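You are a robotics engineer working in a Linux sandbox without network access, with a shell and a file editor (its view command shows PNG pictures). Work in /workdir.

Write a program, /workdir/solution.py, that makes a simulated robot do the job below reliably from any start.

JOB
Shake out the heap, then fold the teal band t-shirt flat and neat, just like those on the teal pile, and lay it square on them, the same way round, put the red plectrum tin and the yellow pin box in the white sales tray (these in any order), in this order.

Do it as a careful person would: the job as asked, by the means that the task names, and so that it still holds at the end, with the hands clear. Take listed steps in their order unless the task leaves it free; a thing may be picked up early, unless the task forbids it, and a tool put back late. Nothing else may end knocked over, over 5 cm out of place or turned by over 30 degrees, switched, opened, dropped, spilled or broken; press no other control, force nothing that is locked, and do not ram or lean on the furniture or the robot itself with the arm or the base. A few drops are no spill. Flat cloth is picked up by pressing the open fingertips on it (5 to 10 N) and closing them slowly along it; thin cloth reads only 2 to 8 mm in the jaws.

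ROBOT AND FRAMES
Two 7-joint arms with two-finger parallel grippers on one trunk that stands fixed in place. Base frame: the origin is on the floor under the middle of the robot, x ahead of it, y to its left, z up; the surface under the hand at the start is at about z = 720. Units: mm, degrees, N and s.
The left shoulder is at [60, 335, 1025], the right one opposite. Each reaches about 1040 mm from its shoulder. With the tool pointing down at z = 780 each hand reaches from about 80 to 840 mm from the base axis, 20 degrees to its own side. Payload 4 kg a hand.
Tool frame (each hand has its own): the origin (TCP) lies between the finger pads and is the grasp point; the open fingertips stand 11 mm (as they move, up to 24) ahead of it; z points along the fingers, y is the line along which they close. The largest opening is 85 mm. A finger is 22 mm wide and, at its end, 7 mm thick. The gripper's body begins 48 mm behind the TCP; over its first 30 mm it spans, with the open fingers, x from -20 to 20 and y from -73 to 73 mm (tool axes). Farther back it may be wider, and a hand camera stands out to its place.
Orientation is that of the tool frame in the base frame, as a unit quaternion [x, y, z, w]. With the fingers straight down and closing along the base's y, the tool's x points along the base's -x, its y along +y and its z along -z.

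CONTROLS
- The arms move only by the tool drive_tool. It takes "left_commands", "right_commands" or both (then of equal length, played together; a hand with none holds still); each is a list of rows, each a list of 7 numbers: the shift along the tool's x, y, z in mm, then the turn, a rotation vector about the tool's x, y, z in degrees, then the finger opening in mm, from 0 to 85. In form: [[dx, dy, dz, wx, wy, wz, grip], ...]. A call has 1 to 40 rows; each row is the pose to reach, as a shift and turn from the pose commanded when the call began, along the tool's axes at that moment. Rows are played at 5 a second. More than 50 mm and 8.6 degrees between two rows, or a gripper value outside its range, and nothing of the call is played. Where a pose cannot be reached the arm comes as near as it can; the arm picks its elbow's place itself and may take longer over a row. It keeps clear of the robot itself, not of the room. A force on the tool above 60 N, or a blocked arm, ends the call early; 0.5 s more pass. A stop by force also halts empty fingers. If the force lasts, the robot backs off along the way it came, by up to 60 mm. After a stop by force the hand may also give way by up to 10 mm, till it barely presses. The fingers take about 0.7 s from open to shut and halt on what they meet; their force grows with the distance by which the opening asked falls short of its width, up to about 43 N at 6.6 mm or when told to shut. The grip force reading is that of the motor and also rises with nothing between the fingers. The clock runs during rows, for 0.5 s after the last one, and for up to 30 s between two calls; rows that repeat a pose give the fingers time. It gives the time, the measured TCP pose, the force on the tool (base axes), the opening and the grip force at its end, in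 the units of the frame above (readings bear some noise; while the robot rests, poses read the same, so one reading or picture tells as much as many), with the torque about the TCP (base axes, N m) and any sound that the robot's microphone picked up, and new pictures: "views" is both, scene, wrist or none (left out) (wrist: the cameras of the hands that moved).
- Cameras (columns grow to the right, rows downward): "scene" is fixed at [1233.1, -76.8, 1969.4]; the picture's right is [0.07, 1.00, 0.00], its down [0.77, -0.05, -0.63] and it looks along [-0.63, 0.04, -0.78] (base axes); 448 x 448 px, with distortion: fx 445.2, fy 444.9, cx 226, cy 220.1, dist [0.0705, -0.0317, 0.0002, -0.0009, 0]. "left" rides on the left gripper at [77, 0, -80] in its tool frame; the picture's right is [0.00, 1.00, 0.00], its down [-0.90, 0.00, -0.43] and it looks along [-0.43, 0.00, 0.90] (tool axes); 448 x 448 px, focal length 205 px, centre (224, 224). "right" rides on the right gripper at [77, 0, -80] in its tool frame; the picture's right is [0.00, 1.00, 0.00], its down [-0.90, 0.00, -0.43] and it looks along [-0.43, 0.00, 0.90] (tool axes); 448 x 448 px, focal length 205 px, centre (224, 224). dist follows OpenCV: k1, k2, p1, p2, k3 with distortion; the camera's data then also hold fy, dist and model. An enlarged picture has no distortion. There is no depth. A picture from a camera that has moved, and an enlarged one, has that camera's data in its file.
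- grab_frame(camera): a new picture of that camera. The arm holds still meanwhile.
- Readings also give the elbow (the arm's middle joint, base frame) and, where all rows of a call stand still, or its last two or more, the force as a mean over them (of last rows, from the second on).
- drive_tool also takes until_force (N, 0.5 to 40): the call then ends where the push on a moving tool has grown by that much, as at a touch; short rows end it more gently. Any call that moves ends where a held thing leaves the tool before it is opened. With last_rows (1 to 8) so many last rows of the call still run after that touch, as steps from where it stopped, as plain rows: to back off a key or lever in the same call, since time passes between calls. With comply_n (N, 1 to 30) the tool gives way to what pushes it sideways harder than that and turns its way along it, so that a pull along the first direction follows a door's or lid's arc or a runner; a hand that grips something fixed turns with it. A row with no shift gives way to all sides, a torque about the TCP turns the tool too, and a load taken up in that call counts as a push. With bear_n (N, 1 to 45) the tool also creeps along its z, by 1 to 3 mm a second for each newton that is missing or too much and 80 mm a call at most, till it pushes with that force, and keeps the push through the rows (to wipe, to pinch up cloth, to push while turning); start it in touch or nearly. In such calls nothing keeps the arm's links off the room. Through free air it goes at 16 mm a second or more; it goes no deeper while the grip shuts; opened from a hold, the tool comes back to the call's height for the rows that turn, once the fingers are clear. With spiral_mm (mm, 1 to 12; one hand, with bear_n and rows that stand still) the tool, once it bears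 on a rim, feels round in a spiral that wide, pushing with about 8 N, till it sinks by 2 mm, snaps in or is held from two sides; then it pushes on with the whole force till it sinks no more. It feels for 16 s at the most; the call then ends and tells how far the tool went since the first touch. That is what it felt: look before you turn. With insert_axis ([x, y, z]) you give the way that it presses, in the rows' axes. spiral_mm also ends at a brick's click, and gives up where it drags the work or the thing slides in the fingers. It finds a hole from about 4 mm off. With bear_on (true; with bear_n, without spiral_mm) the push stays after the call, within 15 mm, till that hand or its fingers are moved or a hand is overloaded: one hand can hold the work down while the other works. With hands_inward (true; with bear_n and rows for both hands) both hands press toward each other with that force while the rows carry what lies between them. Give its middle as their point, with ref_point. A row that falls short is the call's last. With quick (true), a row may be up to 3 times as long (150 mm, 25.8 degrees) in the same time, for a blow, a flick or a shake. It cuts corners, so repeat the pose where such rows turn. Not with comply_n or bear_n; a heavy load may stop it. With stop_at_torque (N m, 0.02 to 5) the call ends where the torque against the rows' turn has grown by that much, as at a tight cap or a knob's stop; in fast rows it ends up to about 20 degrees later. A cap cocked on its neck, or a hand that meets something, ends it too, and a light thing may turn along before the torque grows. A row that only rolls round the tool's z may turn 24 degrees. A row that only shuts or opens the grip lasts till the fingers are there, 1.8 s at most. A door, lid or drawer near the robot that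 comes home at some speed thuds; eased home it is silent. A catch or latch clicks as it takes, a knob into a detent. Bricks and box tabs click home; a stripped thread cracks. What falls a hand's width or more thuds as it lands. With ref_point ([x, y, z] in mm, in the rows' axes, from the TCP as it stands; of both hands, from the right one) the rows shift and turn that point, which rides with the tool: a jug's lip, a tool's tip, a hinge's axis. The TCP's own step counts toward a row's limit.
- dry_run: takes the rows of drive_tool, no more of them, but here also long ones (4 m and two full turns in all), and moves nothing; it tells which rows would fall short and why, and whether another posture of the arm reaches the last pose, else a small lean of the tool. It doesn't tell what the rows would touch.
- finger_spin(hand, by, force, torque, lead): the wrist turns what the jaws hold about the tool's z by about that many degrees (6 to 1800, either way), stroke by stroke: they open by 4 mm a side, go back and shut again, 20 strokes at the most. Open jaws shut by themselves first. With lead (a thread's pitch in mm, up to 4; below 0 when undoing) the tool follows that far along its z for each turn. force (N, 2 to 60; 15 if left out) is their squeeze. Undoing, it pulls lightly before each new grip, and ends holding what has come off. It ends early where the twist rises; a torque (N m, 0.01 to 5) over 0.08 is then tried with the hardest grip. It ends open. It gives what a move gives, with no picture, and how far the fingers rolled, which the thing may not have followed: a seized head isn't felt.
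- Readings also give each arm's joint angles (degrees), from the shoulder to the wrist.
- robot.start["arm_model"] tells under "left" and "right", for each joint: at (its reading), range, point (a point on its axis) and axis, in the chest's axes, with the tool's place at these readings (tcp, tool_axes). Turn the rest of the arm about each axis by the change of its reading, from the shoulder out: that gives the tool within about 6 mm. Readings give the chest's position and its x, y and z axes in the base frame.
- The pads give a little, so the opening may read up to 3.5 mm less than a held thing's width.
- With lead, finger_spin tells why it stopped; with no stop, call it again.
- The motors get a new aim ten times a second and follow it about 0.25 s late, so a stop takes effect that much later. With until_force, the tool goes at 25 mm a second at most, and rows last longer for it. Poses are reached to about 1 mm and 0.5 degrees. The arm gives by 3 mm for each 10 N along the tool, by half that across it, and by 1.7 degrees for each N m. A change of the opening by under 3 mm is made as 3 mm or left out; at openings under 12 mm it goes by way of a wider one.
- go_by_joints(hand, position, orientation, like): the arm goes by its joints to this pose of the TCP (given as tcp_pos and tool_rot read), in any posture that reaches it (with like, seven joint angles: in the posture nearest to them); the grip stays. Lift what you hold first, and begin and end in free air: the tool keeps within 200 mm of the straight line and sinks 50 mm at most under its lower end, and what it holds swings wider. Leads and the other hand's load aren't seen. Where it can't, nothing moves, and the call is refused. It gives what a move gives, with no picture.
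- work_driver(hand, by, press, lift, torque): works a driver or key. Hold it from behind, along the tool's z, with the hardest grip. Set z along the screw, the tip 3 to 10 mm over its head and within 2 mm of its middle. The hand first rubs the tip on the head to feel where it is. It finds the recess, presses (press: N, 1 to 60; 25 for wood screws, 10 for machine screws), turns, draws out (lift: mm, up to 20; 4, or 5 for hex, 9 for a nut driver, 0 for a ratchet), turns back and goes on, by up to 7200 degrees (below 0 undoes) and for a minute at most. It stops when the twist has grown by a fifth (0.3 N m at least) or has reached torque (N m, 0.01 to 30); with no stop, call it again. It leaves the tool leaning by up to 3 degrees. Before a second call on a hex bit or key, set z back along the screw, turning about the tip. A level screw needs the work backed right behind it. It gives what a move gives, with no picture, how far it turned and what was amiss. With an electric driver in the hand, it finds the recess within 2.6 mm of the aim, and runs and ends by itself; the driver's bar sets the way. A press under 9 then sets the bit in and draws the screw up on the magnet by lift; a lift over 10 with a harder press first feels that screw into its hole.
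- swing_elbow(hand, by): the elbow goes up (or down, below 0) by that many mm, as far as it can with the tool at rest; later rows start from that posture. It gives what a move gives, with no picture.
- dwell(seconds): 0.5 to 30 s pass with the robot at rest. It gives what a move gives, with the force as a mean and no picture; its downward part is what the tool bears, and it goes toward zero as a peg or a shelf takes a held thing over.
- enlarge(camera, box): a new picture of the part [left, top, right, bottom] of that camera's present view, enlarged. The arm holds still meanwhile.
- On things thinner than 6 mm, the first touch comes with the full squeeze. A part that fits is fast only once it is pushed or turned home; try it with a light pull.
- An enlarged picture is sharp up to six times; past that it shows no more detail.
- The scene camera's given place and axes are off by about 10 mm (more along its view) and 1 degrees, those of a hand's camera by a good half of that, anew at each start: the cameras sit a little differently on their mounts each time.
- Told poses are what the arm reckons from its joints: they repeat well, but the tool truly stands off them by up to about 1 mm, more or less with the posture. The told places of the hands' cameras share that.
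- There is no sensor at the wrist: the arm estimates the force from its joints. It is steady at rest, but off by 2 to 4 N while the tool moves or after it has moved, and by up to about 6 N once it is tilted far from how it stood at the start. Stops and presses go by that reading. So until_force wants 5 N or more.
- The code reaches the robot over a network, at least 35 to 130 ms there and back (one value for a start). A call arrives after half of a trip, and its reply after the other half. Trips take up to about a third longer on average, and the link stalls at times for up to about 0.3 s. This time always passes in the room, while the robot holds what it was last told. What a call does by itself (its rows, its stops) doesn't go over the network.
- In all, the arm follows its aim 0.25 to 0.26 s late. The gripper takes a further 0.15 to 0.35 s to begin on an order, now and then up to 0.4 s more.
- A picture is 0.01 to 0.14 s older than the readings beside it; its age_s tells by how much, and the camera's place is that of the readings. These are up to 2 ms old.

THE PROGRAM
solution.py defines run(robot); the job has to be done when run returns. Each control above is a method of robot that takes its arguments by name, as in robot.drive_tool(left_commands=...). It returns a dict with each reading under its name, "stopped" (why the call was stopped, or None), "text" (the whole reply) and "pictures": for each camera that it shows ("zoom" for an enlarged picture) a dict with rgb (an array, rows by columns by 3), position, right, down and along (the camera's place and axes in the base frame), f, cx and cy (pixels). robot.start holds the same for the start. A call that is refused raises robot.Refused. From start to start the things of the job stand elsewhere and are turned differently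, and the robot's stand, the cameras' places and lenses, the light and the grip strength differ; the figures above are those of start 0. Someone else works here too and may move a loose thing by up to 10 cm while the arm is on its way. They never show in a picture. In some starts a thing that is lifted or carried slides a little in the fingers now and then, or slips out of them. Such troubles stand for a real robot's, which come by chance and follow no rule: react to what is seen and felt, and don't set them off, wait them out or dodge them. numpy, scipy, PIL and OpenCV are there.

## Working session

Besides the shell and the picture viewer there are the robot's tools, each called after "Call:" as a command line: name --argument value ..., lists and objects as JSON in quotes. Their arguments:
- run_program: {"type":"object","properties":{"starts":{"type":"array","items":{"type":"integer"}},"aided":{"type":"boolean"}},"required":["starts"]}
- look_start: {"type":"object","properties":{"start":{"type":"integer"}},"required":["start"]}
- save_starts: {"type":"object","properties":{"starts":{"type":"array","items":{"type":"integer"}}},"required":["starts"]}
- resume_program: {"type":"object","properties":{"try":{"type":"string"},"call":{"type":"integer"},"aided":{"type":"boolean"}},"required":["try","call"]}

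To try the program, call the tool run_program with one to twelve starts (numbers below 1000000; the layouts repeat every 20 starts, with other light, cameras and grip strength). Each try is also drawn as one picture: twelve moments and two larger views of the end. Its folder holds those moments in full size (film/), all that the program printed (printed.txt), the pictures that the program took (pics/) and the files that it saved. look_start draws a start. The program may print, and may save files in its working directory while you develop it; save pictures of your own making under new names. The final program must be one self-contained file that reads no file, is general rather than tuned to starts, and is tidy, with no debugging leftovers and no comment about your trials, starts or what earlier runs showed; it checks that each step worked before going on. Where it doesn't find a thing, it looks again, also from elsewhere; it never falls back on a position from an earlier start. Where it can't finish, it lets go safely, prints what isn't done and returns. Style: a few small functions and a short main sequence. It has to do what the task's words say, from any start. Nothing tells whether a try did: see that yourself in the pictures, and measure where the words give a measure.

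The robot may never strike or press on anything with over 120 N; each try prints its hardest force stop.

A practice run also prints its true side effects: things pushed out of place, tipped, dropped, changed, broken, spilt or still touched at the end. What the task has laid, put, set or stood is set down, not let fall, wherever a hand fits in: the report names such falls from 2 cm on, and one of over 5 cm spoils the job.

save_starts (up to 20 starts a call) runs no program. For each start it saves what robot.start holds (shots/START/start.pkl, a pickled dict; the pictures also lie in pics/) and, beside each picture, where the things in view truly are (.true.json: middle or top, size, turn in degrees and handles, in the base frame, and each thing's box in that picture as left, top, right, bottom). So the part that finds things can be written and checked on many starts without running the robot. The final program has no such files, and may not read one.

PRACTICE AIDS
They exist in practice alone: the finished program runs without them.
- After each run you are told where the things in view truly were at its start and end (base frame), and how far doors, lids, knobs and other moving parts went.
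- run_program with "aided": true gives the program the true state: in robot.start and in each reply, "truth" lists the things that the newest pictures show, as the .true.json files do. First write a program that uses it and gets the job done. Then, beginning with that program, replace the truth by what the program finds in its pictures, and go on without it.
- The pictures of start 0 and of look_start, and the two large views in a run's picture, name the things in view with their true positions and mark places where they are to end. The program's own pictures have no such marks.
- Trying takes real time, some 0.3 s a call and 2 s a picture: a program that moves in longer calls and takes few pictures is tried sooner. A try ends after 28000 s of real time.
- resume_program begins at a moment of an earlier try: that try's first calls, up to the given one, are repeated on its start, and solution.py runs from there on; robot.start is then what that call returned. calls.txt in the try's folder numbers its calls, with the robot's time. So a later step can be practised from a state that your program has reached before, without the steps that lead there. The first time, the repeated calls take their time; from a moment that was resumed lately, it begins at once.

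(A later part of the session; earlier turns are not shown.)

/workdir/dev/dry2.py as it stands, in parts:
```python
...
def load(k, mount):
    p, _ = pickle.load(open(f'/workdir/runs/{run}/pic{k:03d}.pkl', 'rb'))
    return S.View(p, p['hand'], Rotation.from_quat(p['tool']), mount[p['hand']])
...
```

```bash
cd /workdir; cat dev/survey1.py dev/survey2.py dev/survey3.py dev/dbg.py dev/e6.py dev/e7.py dev/build.sh dev/state.py; ls runs runs/013_start7
```

```text
def teal_things(views, table):
    """Rough places of the heap (teal with bare table round it) and the pile (teal with a board round it)."""
    grid, found = Grid((300, 0), 1200, cell=6), []
    for view in views:
        rgb, shown = view.from_above(grid, table + 55)
        wood = is_wood(rgb)
        for blob in blobs(morph(is_teal(rgb) & shown, cv2.MORPH_CLOSE, 1), 9000 / 36):
            ring = morph(blob, cv2.MORPH_DILATE, 6) & ~morph(blob, cv2.MORPH_DILATE, 1) & shown
            around = morph(blob, cv2.MORPH_DILATE, 25) & ~blob & shown
            if wood[around].mean() > 0.3:
                found.append((wood[ring].mean(), grid.points[blob].mean(axis=0)))
    bare, heap = max(found, key=lambda f: f[0], default=(0, None))
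    piles = [place for share, place in found if share < 0.6 and np.linalg.norm(place - heap) > 300]
    return (heap, np.median(piles, axis=0)) if bare > 0.6 and piles else None


def near_edge(views, heap, pile, table):
    """The direction into the table and the point of its near edge before the gap between heap and pile."""
    middle = (heap + pile) / 2
    grid = Grid(middle, 360, leftward(unit(pile - heap)) * np.sign(leftward(pile - heap) @ middle), 3)
    step, count = 0, 0
    for view in views:
        rgb, shown = view.from_above(grid, table)
        r, g, b = np.log(channels(rgb) + 6)
        shown = morph(shown & ~is_teal(rgb), cv2.MORPH_ERODE, 3)
        step, count = step + shown * np.clip(np.gradient(2 * r - b, axis=0), -0.1, 0.1), count + shown
    offsets, lines = grid.points - middle, []
    for turn in np.arange(-25, 25, 0.5):
        ahead = heading(bearing(grid.axes[0]) + turn)
        gap = np.abs(offsets @ leftward(ahead)) < 250
        rows = np.clip(offsets[gap] @ ahead / -3, 0, 120).astype(int)
        rise = np.bincount(rows, step[gap], 121) / (np.bincount(rows, count[gap], 121) + 60)
        lines += [(rise[row], -3 * (row + 0.5), ahead) for row in range(1, 120)]
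    strongest = max(line[0] for line in lines)
    first = max(depth for rise, depth, _ in lines if rise > 0.6 * strongest)
    _, depth, ahead = max((line for line in lines if line[1] > first - 20), key=lambda line: line[0])
    return ahead, middle + depth * ahead


def things_on_table(views, grid, table, bare):
    """The cells that more of the views than not show in another colour than the bare place has."""
    votes = 0
    for view in views:
        rgb, shown = view.from_above(grid, table)
        r, g, b = np.log(channels(rgb) + 4)
        sample = shown & (np.linalg.norm(grid.points - bare, axis=-1) < 120)
        if sample.any():
            warm, green = r - b, g - 0.62 * r - 0.38 * b
            glare = (g > np.median(g[sample]) + 0.1) & (warm > 0.05)
            odd = (warm < 0.5 * np.median(warm[sample])) & ~glare | (np.abs(green - np.median(green[sample])) > 0.13)
            votes = votes + shown * np.where(odd, 1.01, -1)
    return votes > 0


class Bench:
    """The table top. Places on it are told by their depth from the near edge and their distance left of the origin."""

    def __init__(self, z, ahead, origin, views):
        self.z, self.ahead, self.left, self.origin = z, ahead, leftward(ahead), origin
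        self.grid = Grid(origin + 400 * ahead, 700, ahead, 4)
        self.things = things_on_table(views, self.grid, z, origin + 150 * ahead) & (self.depth(self.grid.points) > 20)
        self.things = morph(self.things, cv2.MORPH_OPEN, 1)
        self.board = self.things

    def sort_things(self, heap, pile):
        """Forgets the heap and notes which of the other things is the board."""
        count, labels = cv2.connectedComponents(self.things.astype(np.uint8))
        near = [np.isin(labels, labels[self.things & (np.linalg.norm(self.grid.points - p, axis=-1) < 60)]) for p in (heap, pile)]
        self.things, self.board = self.things & ~near[0], ndimage.binary_fill_holes(near[1])
        self.gaps = ndimage.distance_transform_edt(~(self.things | self.board)) * self.grid.cell

    def lookup(self, layer, places):
        return ndimage.map_coordinates(layer.astype(float), np.moveaxis(self.grid.cells(places), -1, 0), order=1, mode="nearest")

    def clearance(self, places):
        return self.lookup(self.gaps, np.reshape(places, (-1, 2))).min()

    def depth(self, places):
        return (np.asarray(places)[..., :2] - self.origin) @ self.ahead

    def spot(self, depth, side):
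        return self.origin + depth * self.ahead + side * self.left

    def above(self, place, height):
        return at(place, self.z + height)


def feel_table(arms, hand, place, guess):
    arms.move({hand: [Pose(at(place, guess + 100), grip=0), Pose(at(place, guess + 30))], OTHER[hand]: [rest_pose(arms, OTHER[hand], guess)]})
    start = arms.pose(hand)
    path = [Pose(start.place - [0, 0, 5 * k], start.yaw, start.lean, 0) for k in range(1, 17)]
    if not arms.play({hand: path}, until_force=7)["stopped"]:
        raise Trouble("the table was not felt")
    return arms.place(hand)[2] - tip_drop(start.lean)


def tip_drop(lean):
    """How far the edge of a leaning fingertip is below its middle."""
    return 11 * np.sin(np.radians(np.hypot(*lean)))


def rest_pose(arms, hand, table):
    place = at(arms.shoulder[hand][:2] + [380, SIDE[hand] * 120], table + 380)
    return Pose(place, arms.easy_yaw(hand, place), None, 85)


def look_down(eyes, target, left, radius, hands=HANDS):
    """Close-ups of target by the hands, from either side above it."""
    arms = eyes.arms
    offset = {h: at(SIDE[h] * 170 * left * (len(hands) - 1), 200 + 0.9 * radius) for h in hands}
    arms.move({h: [Pose(at(arms.place(h), max(arms.place(h)[2], target[2] + 110))),
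                   eyes.aim(h, target, offset[h], arms.easy_yaw(h, target + offset[h], left))] for h in hands})
    return [eyes.close_up(h, target, radius) for h in hands]


def survey(arms, eyes, start):
    """Finds heap and pile, takes the cameras' errors out and maps the table between the two."""
    pictures = start["pictures"]
    found = teal_things([eyes.view(h, pictures[h]) for h in HANDS] + [View(pictures["scene"])], TABLE_GUESS)
    if found is None:
        raise Trouble("the heap and the pile were not found")
    heap, pile = found
    middle, left = (heap + pile) / 2, unit(heap - pile) * np.sign(leftward(pile) @ heap)
    ahead = -leftward(left)
    targets = dict(zip(HANDS, sorted((heap, pile), key=lambda p: -p @ left)))
    near = {h: [] for h in HANDS}
    for turn, depth, inward in ((-90, -100, 0), (90, 50, 0), (0, 0, 110)):
        arms.move({h: [eyes.aim(h, at(p, TABLE_GUESS), at(depth * ahead - SIDE[h] * inward * left, 440),
                                arms.easy_yaw(h, p) + SIDE[h] * turn)] for h, p in targets.items()})
        for h, p in targets.items():
            near[h].append(eyes.close_up(h, at(p, TABLE_GUESS + 30), 240))
    wide = look_down(eyes, at(middle + 40 * ahead, TABLE_GUESS), left, 360) + [eyes.whole(h) for h in HANDS]
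    hand = min(HANDS, key=lambda h: abs(np.linalg.norm(middle - arms.shoulder[h][:2]) - 500))
    table = feel_table(arms, hand, middle, TABLE_GUESS)
    pairs = [(a, b, targets[h]) for h in HANDS for a, b in combinations(near[h], 2)] + [(*wide[:2], middle)]
    eyes.mount = mount_errors([(a, b, *shared_marks(a, b, Grid(p, 350), table)) for a, b, p in pairs], table)
    for view in wide:
        view.correct(eyes.mount[view.hand])
    bench = Bench(table, *near_edge(wide[2:], heap, pile, table), wide)
    bench.sort_things(heap, pile)
    return bench, heap, pile
# ---- development aids ----
import time as _time, pickle as _pickle
_T0 = _time.time(); _LOG = open("log.txt", "w")
def log(*a):
    print(*a, file=_LOG, flush=True)
def truth(r, name="teal band t-shirt"):
    for x in r.get("truth") or []:
        if x["name"] == name: return x
class Spy:
    def __init__(s, robot): s.r = robot; s.start = robot.start; s.Refused = robot.Refused; s.n = 0; s.last = dict(robot.start); s.seen = []
    def __getattr__(s, name):
        f = getattr(s.r, name)
        def call(**kw):
            r = f(**kw); s.n += 1; s.last.update(r)
            t = truth(r); s.seen += r.get('truth') or []
            if name in ("grab_frame", "enlarge"):
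                for c, p in r["pictures"].items():
                    p = dict(p, hand=kw["camera"], tool=s.last.get(kw["camera"] + "_tool_rot"), all=r.get("truth"))
                    _pickle.dump((p, t), open(f"pic{s.n:03d}.pkl", "wb"))
                log(f"#{s.n} {name} {kw.get('camera')}", *( [t["own_corners"], t["neck"], t["lies_open"], t["top_z"]] if t else []))
            elif name == "dry_run": log(f"#{s.n} dry {r['text'][:200]}")
            else:
                hs = [h for h in ("left", "right") if h + "_commands" in kw or kw.get("hand") == h] or ["left", "right"]
                extra = [l for l in r["text"].split("\n") if not l.startswith(("left_", "right_", "chest", "time_s", "left joints", "right joints", "stops so far"))]
                n = max([len(kw.get(h + "_commands", [])) for h in hs])
                log(f"#{s.n} t={r['time_s']} real={_time.time()-_T0:.0f} n={n}", *[f"{h[0]} {r[h+'_tcp_pos']} F{r[h+'_ft_force']} o={r[h+'_opening']} q={[round(q) for q in r[h+'_joint angles']]}" for h in hs], *extra)
            return r
        return call
def START(robot):
    if "arm_model" in robot.start and all(h in robot.start.get("pictures", {}) for h in ("left", "right", "scene")): return robot.start
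    p = dict(f=205.1, cx=224., cy=224., rgb=np.zeros((448, 448, 3)))
    return {"arm_model": {"left": {"point": [0, [60, 335, 0]]}, "right": {"point": [0, [60, -335, 0]]}}, "pictures": {"left": p, "right": p}}

SCENE = {}
def snap(job, target=None, radius=290):
    target = job.bench.above(job.work.spot(215, 0), 20) if target is None else target
    v = SCENE["view"]; c = v.pixels(target); r = int(radius * v.focal / np.linalg.norm(target - v.origin))
    x, y = np.clip(c - r, 0, 448 - 2 * r).astype(int).tolist()
    job.arms.robot.enlarge(camera="scene", box=[x, y, x + 2 * r, y + 2 * r])
def dump(job):
    _pickle.dump((job.bench.__dict__ | {"grid": None, "gaps": None}, job.heap, job.pile, job.eyes.mount, SCENE["view"].picture | {"rgb": None}), open("bench.pkl", "wb"))
def restore(arms, eyes, text):
    import zlib, base64
    d, heap, pile, eyes.mount, scene = _pickle.loads(zlib.decompress(base64.b64decode(text)))
    b = Bench.__new__(Bench); b.__dict__.update(d); b.grid = Grid(b.origin + 400 * b.ahead, 700, b.ahead, 4)
    b.gaps = ndimage.distance_transform_edt(~(b.things | b.board)) * b.grid.cell
    SCENE["view"] = View(scene)
    return Job(arms, eyes, b, heap, pile)
def watch(job, target, radius=170):
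    arms = job.arms; spot = target + [120, 420, 60]
    try:
        arms.move({"left": [job.eyes.aim("left", target, [120, 420, 90], 90)]})
    except Trouble as t: log("watch", t)
    job.eyes.close_up("left", target, radius); snap(job, target, radius + 20)
VARIANT = {}
VARIANTS = [dict(across=1, width=36, tilt=0, sweep=30, inset=16, wide=45), dict(across=1, width=26, tilt=0, sweep=20, inset=16, wide=45),
            dict(across=1, width=36, tilt=40, sweep=10, inset=25, wide=60), dict(across=0, width=36, tilt=0, sweep=0, inset=25, wide=60),
            dict(across=0, width=36, tilt=40, sweep=10, inset=16, wide=45), dict(across=1, width=26, tilt=35, sweep=20, inset=25, wide=60)]
def run(robot):
    robot = Spy(robot); arms = Arms(robot); eyes = Eyes(arms); SCENE["view"] = View(robot.start["pictures"]["scene"])
    c = truth(robot.start)["centre"]
    k = int(np.argmin([np.linalg.norm(np.subtract(c[:2], q)) for q in [(496, 383), (669, 402), (388, 468), (371, 114), (577, 356), (327, 638)]]))
    VARIANT.update(VARIANTS[k]); log(VARIANT)
    try:
        job = Job(arms, eyes, *survey(arms, eyes, robot.start)); dump(job)
        log("table", job.bench.z, job.bench.origin, job.bench.ahead, "work", job.work.origin)
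        P = max((t for t in robot.seen if t["name"] == "folded teal t-shirt"), key=lambda t: t["centre"][2])
        outline, frame = lay_flat(job)
        fold_sides(job, outline, frame, 91)
        packet = fold_in_half(job, frame, 232)
        pile = Frame(P["centre"][:2], heading(P["yaw"] + 90))
        stack(job, packet, pile, 810)
        look_down(eyes, at(pile.origin, 830), pile.left, 190, ["right"])
        arms.move({"right": [eyes.aim("right", at(pile.origin, 810), at(260 * pile.left - 100 * pile.axis, 160), -180)]})
        eyes.close_up("right", at(pile.origin, 810), 170)
    except Trouble as trouble:
        log("TROUBLE", trouble); print(trouble)
        arms.move({h: [Pose(grip=60), Pose(arms.place(h) + [0, 0, 100])] for h in HANDS}); job.look()
VARIANT = dict(across=1, width=32, tilt=20, sweep=25, hem_width=40, hem_tilt=20, hem_sweep=30, wide=50, sweep_end=40)
def run(robot):
    robot = Spy(robot); arms = Arms(robot); eyes = Eyes(arms); job = restore(arms, eyes, STATE)
    log("clock", _time.strftime("%X"), robot.start["time_s"])
    pile = Frame([546, -391], heading(-10))
    try:
        if robot.start["time_s"] < 130:
            outline = job.look(); frame = outline.shirt_frame(outline.hem(job.bench.ahead)[1])
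            VARIANT.update(width=40, tilt=0, sweep=60, wide=60)
            fold_sides(job, outline, frame, 95)
        else:
            frame = Frame([738, 27], heading(1))
        packet = fold_in_half(job, frame)
        stack(job, packet, pile, 810)
        look_down(eyes, at(pile.origin, 830), pile.left, 190, ["right"])
        watch(job, at(pile.origin, 820))
    except Trouble as trouble:
        log("TROUBLE", trouble); print(trouble)
    log("clock", _time.strftime("%X"))
cd /workdir/dev; cat motion.py dbg.py vision.py calib.py survey1.py survey2.py survey3.py shape.py cloth.py $* > ../solution.py
import sys, zlib, base64
open('/workdir/dev/_state.py','w').write('STATE = %r\n' % base64.b64encode(zlib.compress(open(f'/workdir/runs/{sys.argv[1]}/bench.pkl','rb').read())).decode())
runs:
002_start0
003_start0
003_start10
003_start6
003_start8
004_start0
004_start10
004_start11
004_start12
004_start20
004_start26
004_start6
004_start8
005_start0
005_start10
005_start11
005_start12
005_start6
005_start8
006_start0
006_start1
006_start13
006_start15
006_start16
006_start18
006_start19
006_start2
006_start3
006_start5
006_start7
006_start9
007_start0
007_start18
007_start2
007_start5
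007_start7
007_start9
008_start0
008_start18
008_start2
008_start5
008_start7
008_start9
009_start7
010_start7
011_start7
012_start7
013_start7

runs/013_start7:
calls.txt
film
film.png
log.txt
pic002.pkl
pic003.pkl
pic009.pkl
pic012.pkl
pic013.pkl
pic019.pkl
pic020.pkl
pic023.pkl
pic024.pkl
pic027.pkl
pic028.pkl
pic031.pkl
pic033.pkl
pic034.pkl
pics
printed.txt
solution.py
```

View /workdir/start0/pics/000_scene.png

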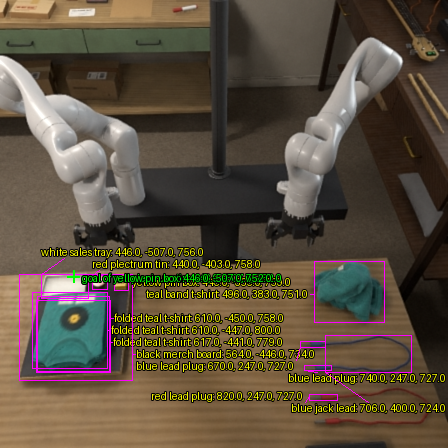

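```bash
cd /workdir; cat dev/pm.py dev/lg.py; rm -f v/b.png; python3 dev/pm.py v/b.png 3 400 runs/013_start7/pic019.pkl runs/013_start7/pic020.pkl runs/013_start7/pic023.pkl runs/013_start7/pic027.pkl runs/013_start7/pic031.pkl runs/013_start7/pic034.pkl; ls runs/008_start7; python3 - <<'E'
import json,glob
for f in sorted(glob.glob('/workdir/shots/0/**/*.true.json',recursive=True))[:1]:
    d=json.load(open(f))
    for x in (d if isinstance(d,list) else d.get('things',d)):
        if 'shirt' in x['name']: print(json.dumps(x))
E
```

```text
import sys, pickle, numpy as np, cv2
out, cols, size = sys.argv[1], int(sys.argv[2]), int(sys.argv[3]); ims = []
for f in sys.argv[4:]:
    try: im = cv2.resize(pickle.load(open(f, 'rb'))[0]['rgb'], (size, size), interpolation=cv2.INTER_AREA)
    except FileNotFoundError: im = np.zeros((size, size, 3), 'u1')
    cv2.putText(im, f.replace('runs/', '').replace('.pkl', ''), (3, 12), 0, .4, (255, 255, 0), 1); ims.append(im)
while len(ims) % cols: ims.append(np.zeros_like(ims[0]))
cv2.imwrite(out, np.vstack([np.hstack(ims[i:i + cols]) for i in range(0, len(ims), cols)])[..., ::-1])
import sys, re
f, a = sys.argv[1], int(sys.argv[2]) if len(sys.argv) > 2 else 0
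b = int(sys.argv[3]) if len(sys.argv) > 3 else 999; k = 0
for l in open(f'/workdir/runs/{f}/log.txt'):
    m = re.match(r'#(\d+)', l); k = int(m.group(1)) if m else k
    if not a <= k <= b: continue
    l = re.sub(r' real=\d+', '', l.strip()); l = re.sub(r'(\d\d)\.\d+', r'\1', l).replace(', ', ',')
    if 'q' not in sys.argv[4:]: l = re.sub(r' q=\[[^\]]*\]', '', l)
    if re.match(r'#\d+ (enlarge|grab)', l) and 'c' not in sys.argv[4:]: l = ' '.join(l.split()[:3] + l.split()[-2:])
    print(l[:330])
bench.pkl
calls.txt
film
film.png
log.txt
pic002.pkl
pic003.pkl
pic005.pkl
pic006.pkl
pic008.pkl
pic009.pkl
pic011.pkl
pic012.pkl
pic013.pkl
pic014.pkl
pic018.pkl
pic024.pkl
pic033.pkl
pic042.pkl
pic043.pkl
pic052.pkl
pic053.pkl
pic060.pkl
pic061.pkl
pic065.pkl
pic067.pkl
pic070.pkl
pic071.pkl
pic075.pkl
pic077.pkl
pic080.pkl
pic081.pkl
pic085.pkl
pic087.pkl
pic090.pkl
pic091.pkl
pic096.pkl
pic098.pkl
pic101.pkl
pic103.pkl
pics
printed.txt
solution.py
{"name": "teal band t-shirt", "centre": [496.0, 383.0, 751.0], "corners": [[605.0, 420.0, 723.0], [484.0, 494.0, 722.0], [421.0, 317.0, 727.0], [520.0, 280.0, 731.0]], "top_z": 826.0, "own_corners": [[521.0, 320.0, 722.0], [497.0, 374.0, 721.0], [577.0, 446.0, 721.0], [444.0, 307.0, 721.0]], "lies_open": 0.2, "neck": [472.0, 482.0, 722.0], "box": [288, 101, 421, 213]}
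{"name": "folded teal t-shirt", "centre": [610.0, -447.0, 800.0], "size": [189.0, 229.0, 21.0], "yaw": -90.0, "tilt": 0, "foot_top_z": [790.0, 810.0]}
{"name": "folded teal t-shirt", "centre": [617.0, -441.0, 779.0], "size": [189.0, 229.0, 21.0], "yaw": -89.0, "tilt": 0, "foot_top_z": [766.0, 791.0]}
{"name": "folded teal t-shirt", "centre": [610.0, -450.0, 758.0], "size": [189.0, 229.0, 21.0], "yaw": -92.0, "tilt": 0, "foot_top_z": [746.0, 770.0]}
```

View /workdir/v/b.png

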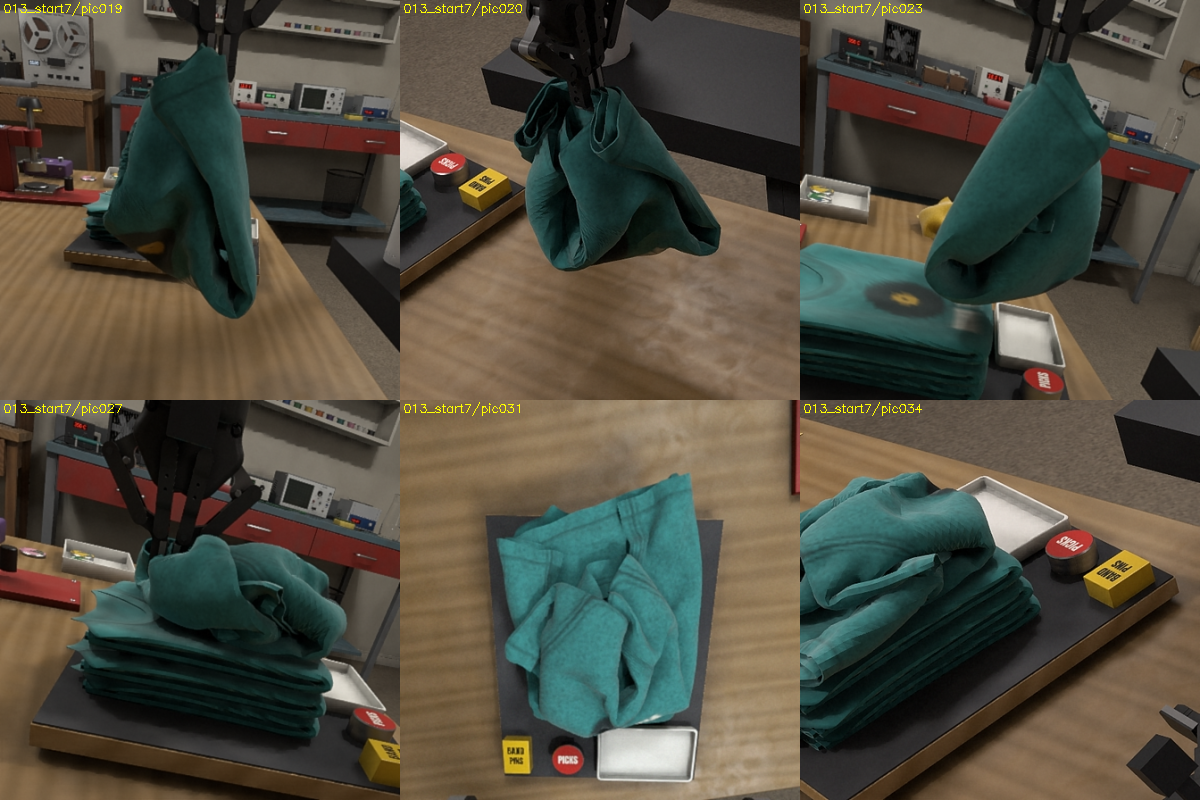

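```bash
cd /workdir; python3 dev/lg.py 013_start7 0 18 q; cat dev/dry2.py dev/fake.py dev/vis.py; rm -f v/b.png; python3 dev/pm.py v/b.png 3 400 runs/013_start7/pic002.pkl runs/013_start7/pic012.pkl runs/013_start7/pic013.pkl
```

```text
clock 01:26:39 157
#1 t=160 n=4 l [472,163,1079] F[-0.4,-0.3,-0.2] o=85 q=[-8,12,-19,92,-17,67,-5] r [470,-115,1079] F[0.3,0.3,0.3] o=85 q=[10,11,-6,92,-19,65,-10]
#2 enlarge left 0.51 753
#3 enlarge right 0.51 753
strip [429. 173.] [-216.   -6.] -3.0
#4 t=162 n=6 l [324,90,752] F[-1.0,0.9,-0.9] o=40 q=[20,38,-14,132,-55,5,-64] r [317,-42,751] F[-0.5,-0.1,0.3] o=40 q=[48,38,12,130,-81,19,-52]
#5 t=164 n=3 l [325,88,746] F[0.6,2.2,6.9] o=41 q=[18,40,-17,132,-55,2,-64] r [320,-40,747] F[0.1,-2.3,7.8] o=40 q=[47,39,10,129,-84,18,-49]
#6 t=167 n=9 l [340,87,749] F[-2.9,-0.5,7.1] o=4.3 q=[21,39,-11,130,-54,8,-64] r [336,-40,749] F[-2.4,0.9,6.9] o=4.3 q=[46,39,13,127,-78,20,-54]
#7 t=168 n=2 l [313,89,752] F[2.2,0.9,-1.1] o=4.3 q=[19,38,-17,134,-56,3,-64] r [307,-40,752] F[1.1,-0.6,0.3] o=4.1 q=[48,38,10,130,-82,17,-52]
#8 t=172 n=16 l [654,76,768] F[-1.7,1.2,-1.3] o=4.1 q=[17,75,12,31,-30,90,-96] r [650,-52,768] F[-0.6,-0.7,-0.8] o=4.1 q=[22,75,29,33,-47,91,-97]
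#9 enlarge scene 0.26 767
#10 t=174 n=8 l [709,76,838] F[-0.9,0.1,-0.5] o=24 q=[15,68,11,31,-32,85,-94] r [706,-56,837] F[-0.5,0.3,-1.9] o=24 q=[19,70,28,31,-48,88,-96]
#11 t=177 n=7 l [533,151,1017] F[1.7,1.7,-1.3] o=85 q=[-32,34,-64,91,13,56,-28] r [530,-119,1018] F[-0.7,-0.1,-1.6] o=85 q=[-17,26,-42,91,-3,54,-18]
#12 enlarge left 0.27 763
#13 enlarge right 0.27 763
packet [220. 173.] [597.  12.] -0.5
neck [707.  11.]
#14 t=180 n=9 l [436,455,1121] F[1.5,0.0,-1.2] o=85 q=[-60,10,-49,86,8,80,-7] r [670,10,749] F[0.0,-0.7,0.5] o=50 q=[20,78,-40,30,37,80,51]
#15 t=182 n=3 r [670,10,746] F[-0.2,0.3,6.5] o=50 q=[20,78,-40,30,36,80,51]
#16 t=185 n=9 r [650,11,750] F[0.8,-1.5,8.9] o=6.7 q=[18,74,-39,40,36,74,46]
#17 t=189 n=15 r [495,13,1031] F[0.8,-1.0,-1.3] o=3.5 q=[19,42,-44,58,27,90,34]
#18 t=191 n=7 l [524,346,929] F[-0.7,1.3,-1.9] o=85 q=[-62,94,-82,72,6,85,94]
"""Smoke test of a resume experiment on the kinematic stand-in, with stored outlines."""
import sys, os, pickle, numpy as np, traceback
sys.path[:0] = ['/workdir/dev', '/workdir']; os.chdir('/workdir/tmp')
import fake, solution as S
from scipy.spatial.transform import Rotation
run, layout, t, pics = sys.argv[1], int(sys.argv[2]), float(sys.argv[3]), [int(a) for a in sys.argv[4:]]
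def load(k, mount):
    p, _ = pickle.load(open(f'/workdir/runs/{run}/pic{k:03d}.pkl', 'rb'))
    return S.View(p, p['hand'], Rotation.from_quat(p['tool']), mount[p['hand']])
real = S.look_down
def look_down(eyes, *a):
    real(eyes, *a)
    k = pics.pop(0) if len(pics) > 1 else pics[0]
    return [load(k, eyes.mount), load(k + 1, eyes.mount)]
S.look_down = look_down
R = fake.Fake(layout); R.start['time_s'] = t
S.run(R); print('done', round(R.t))
"""Kinematic stand-in for the robot: checks row limits only."""
import pickle, json, numpy as np
from scipy.spatial.transform import Rotation as R
class Fake:
    class Refused(Exception): pass
    def __init__(s, n):
        s.start = pickle.load(open(f'/workdir/shots/{n}/start.pkl', 'rb'))
        th = []
        for c in ['scene', 'left', 'right']: th += json.load(open(f'/workdir/shots/{n}/pics/000_{c}.true.json'))['things']
        s.start['truth'] = th; s.st = dict(s.start); s.st['text'] = ''; s.t = 0
    def drive_tool(s, views=None, quick=False, **kw):
        for h in ('left', 'right'):
            rows = kw.get(h + '_commands')
            if not rows: continue
            assert len(rows) <= 40
            p0 = np.array(s.st[h + '_tcp_pos']); r0 = R.from_quat(s.st[h + '_tool_rot']); pp, rp = np.zeros(3), R.identity(); q7 = s.st[h + '_joint angles'][6]
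            sh = np.array([60, 335 if h == 'left' else -335]); az = lambda p: np.degrees(np.arctan2(p[1] - sh[1], p[0] - sh[0]))
            for row in rows:
                p, r = np.array(row[:3]), R.from_rotvec(row[3:6], degrees=True)
                k = 3 if quick else 1
                assert np.linalg.norm(p - pp) <= 50 * k and np.degrees((rp.inv() * r).magnitude()) <= 8.6 * k, (h, np.linalg.norm(p - pp), np.degrees((rp.inv() * r).magnitude()))
                q7 += (1 if h == 'left' else -1) * ((rp.inv() * r).as_rotvec(degrees=True)[2] + az(p0 + r0.apply(p)) - az(p0 + r0.apply(pp)))
                pp, rp = p, r
            s.st[h + '_tcp_pos'] = (p0 + r0.apply(pp)).round(1).tolist(); s.st[h + '_tool_rot'] = (r0 * rp).as_quat().tolist(); s.st[h + '_opening'] = max(rows[-1][6], 3.0)
            s.st[h + '_joint angles'] = [0] * 6 + [q7]; n = len(rows)
        s.t += 0.2 * n + 0.6; s.st['time_s'] = round(s.t, 1)
        return dict(s.st, pictures={})
    def pic(s, h):
        r = R.from_quat(s.st[h + '_tool_rot']); p = dict(s.start['pictures'][h])
        if h != 'scene':
            p.update(position=np.array(s.st[h + '_tcp_pos']) + r.apply([77, 0, -80]), right=r.apply([0, 1, 0]), down=r.apply([-.9026, 0, -.4305]), along=r.apply([-.4305, 0, .9026]))
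        return p
    def grab_frame(s, camera): return dict(s.st, pictures={camera: s.pic(camera) if camera != 'scene' else s.start['pictures']['scene']})
    def enlarge(s, camera, box): return dict(s.st, pictures={'zoom': s.pic(camera) if camera != 'scene' else s.start['pictures']['scene']})
    def dwell(s, seconds): return dict(s.st, pictures={})
import sys, glob, pickle, numpy as np, cv2
def project(pic, pts):
    d = pts - pic["position"]; z = np.maximum(d @ pic["along"], 1e-3)
    return pic["cx"] + pic["f"] * (d @ pic["right"]) / z, pic["cy"] + pic["f"] * (d @ pic["down"]) / z
def top(pic, c, half=330, cell=1.5, z=724):
    g = np.arange(half, -half, -cell)
    X, Y = np.meshgrid(c[0] + g, c[1] + g, indexing="ij")
    u, v = project(pic, np.dstack([X, Y, np.full_like(X, z)]))
    return cv2.remap(pic["rgb"], (u - .5).astype("f4"), (v - .5).astype("f4"), cv2.INTER_CUBIC)
def tile(f, cell=1.5, half=330):
    p, t = pickle.load(open(f, 'rb')); c = t['centre']
    im = top(p, c, half, cell).copy()
    for k, q in enumerate(t['own_corners'] + [t['neck']]):
        px = (int((c[1] + half - q[1]) / cell), int((c[0] + half - q[0]) / cell))
        cv2.circle(im, px, 2, (255, 0, 255), -1); cv2.putText(im, '0123n'[k], (px[0] + 4, px[1]), 0, .5, (255, 255, 0), 1)
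    cv2.putText(im, f.replace('runs/', '') + f" {t['lies_open']}", (3, 12), 0, .4, (255, 255, 255), 1)
    return im
def grid(ims, cols, out):
    while len(ims) % cols: ims.append(np.zeros_like(ims[0]))
    cv2.imwrite(out, np.vstack([np.hstack(ims[i:i + cols]) for i in range(0, len(ims), cols)])[..., ::-1])
if __name__ == '__main__':
    grid([tile(f, float(sys.argv[3])) for f in sys.argv[4:]], int(sys.argv[2]), sys.argv[1])
```

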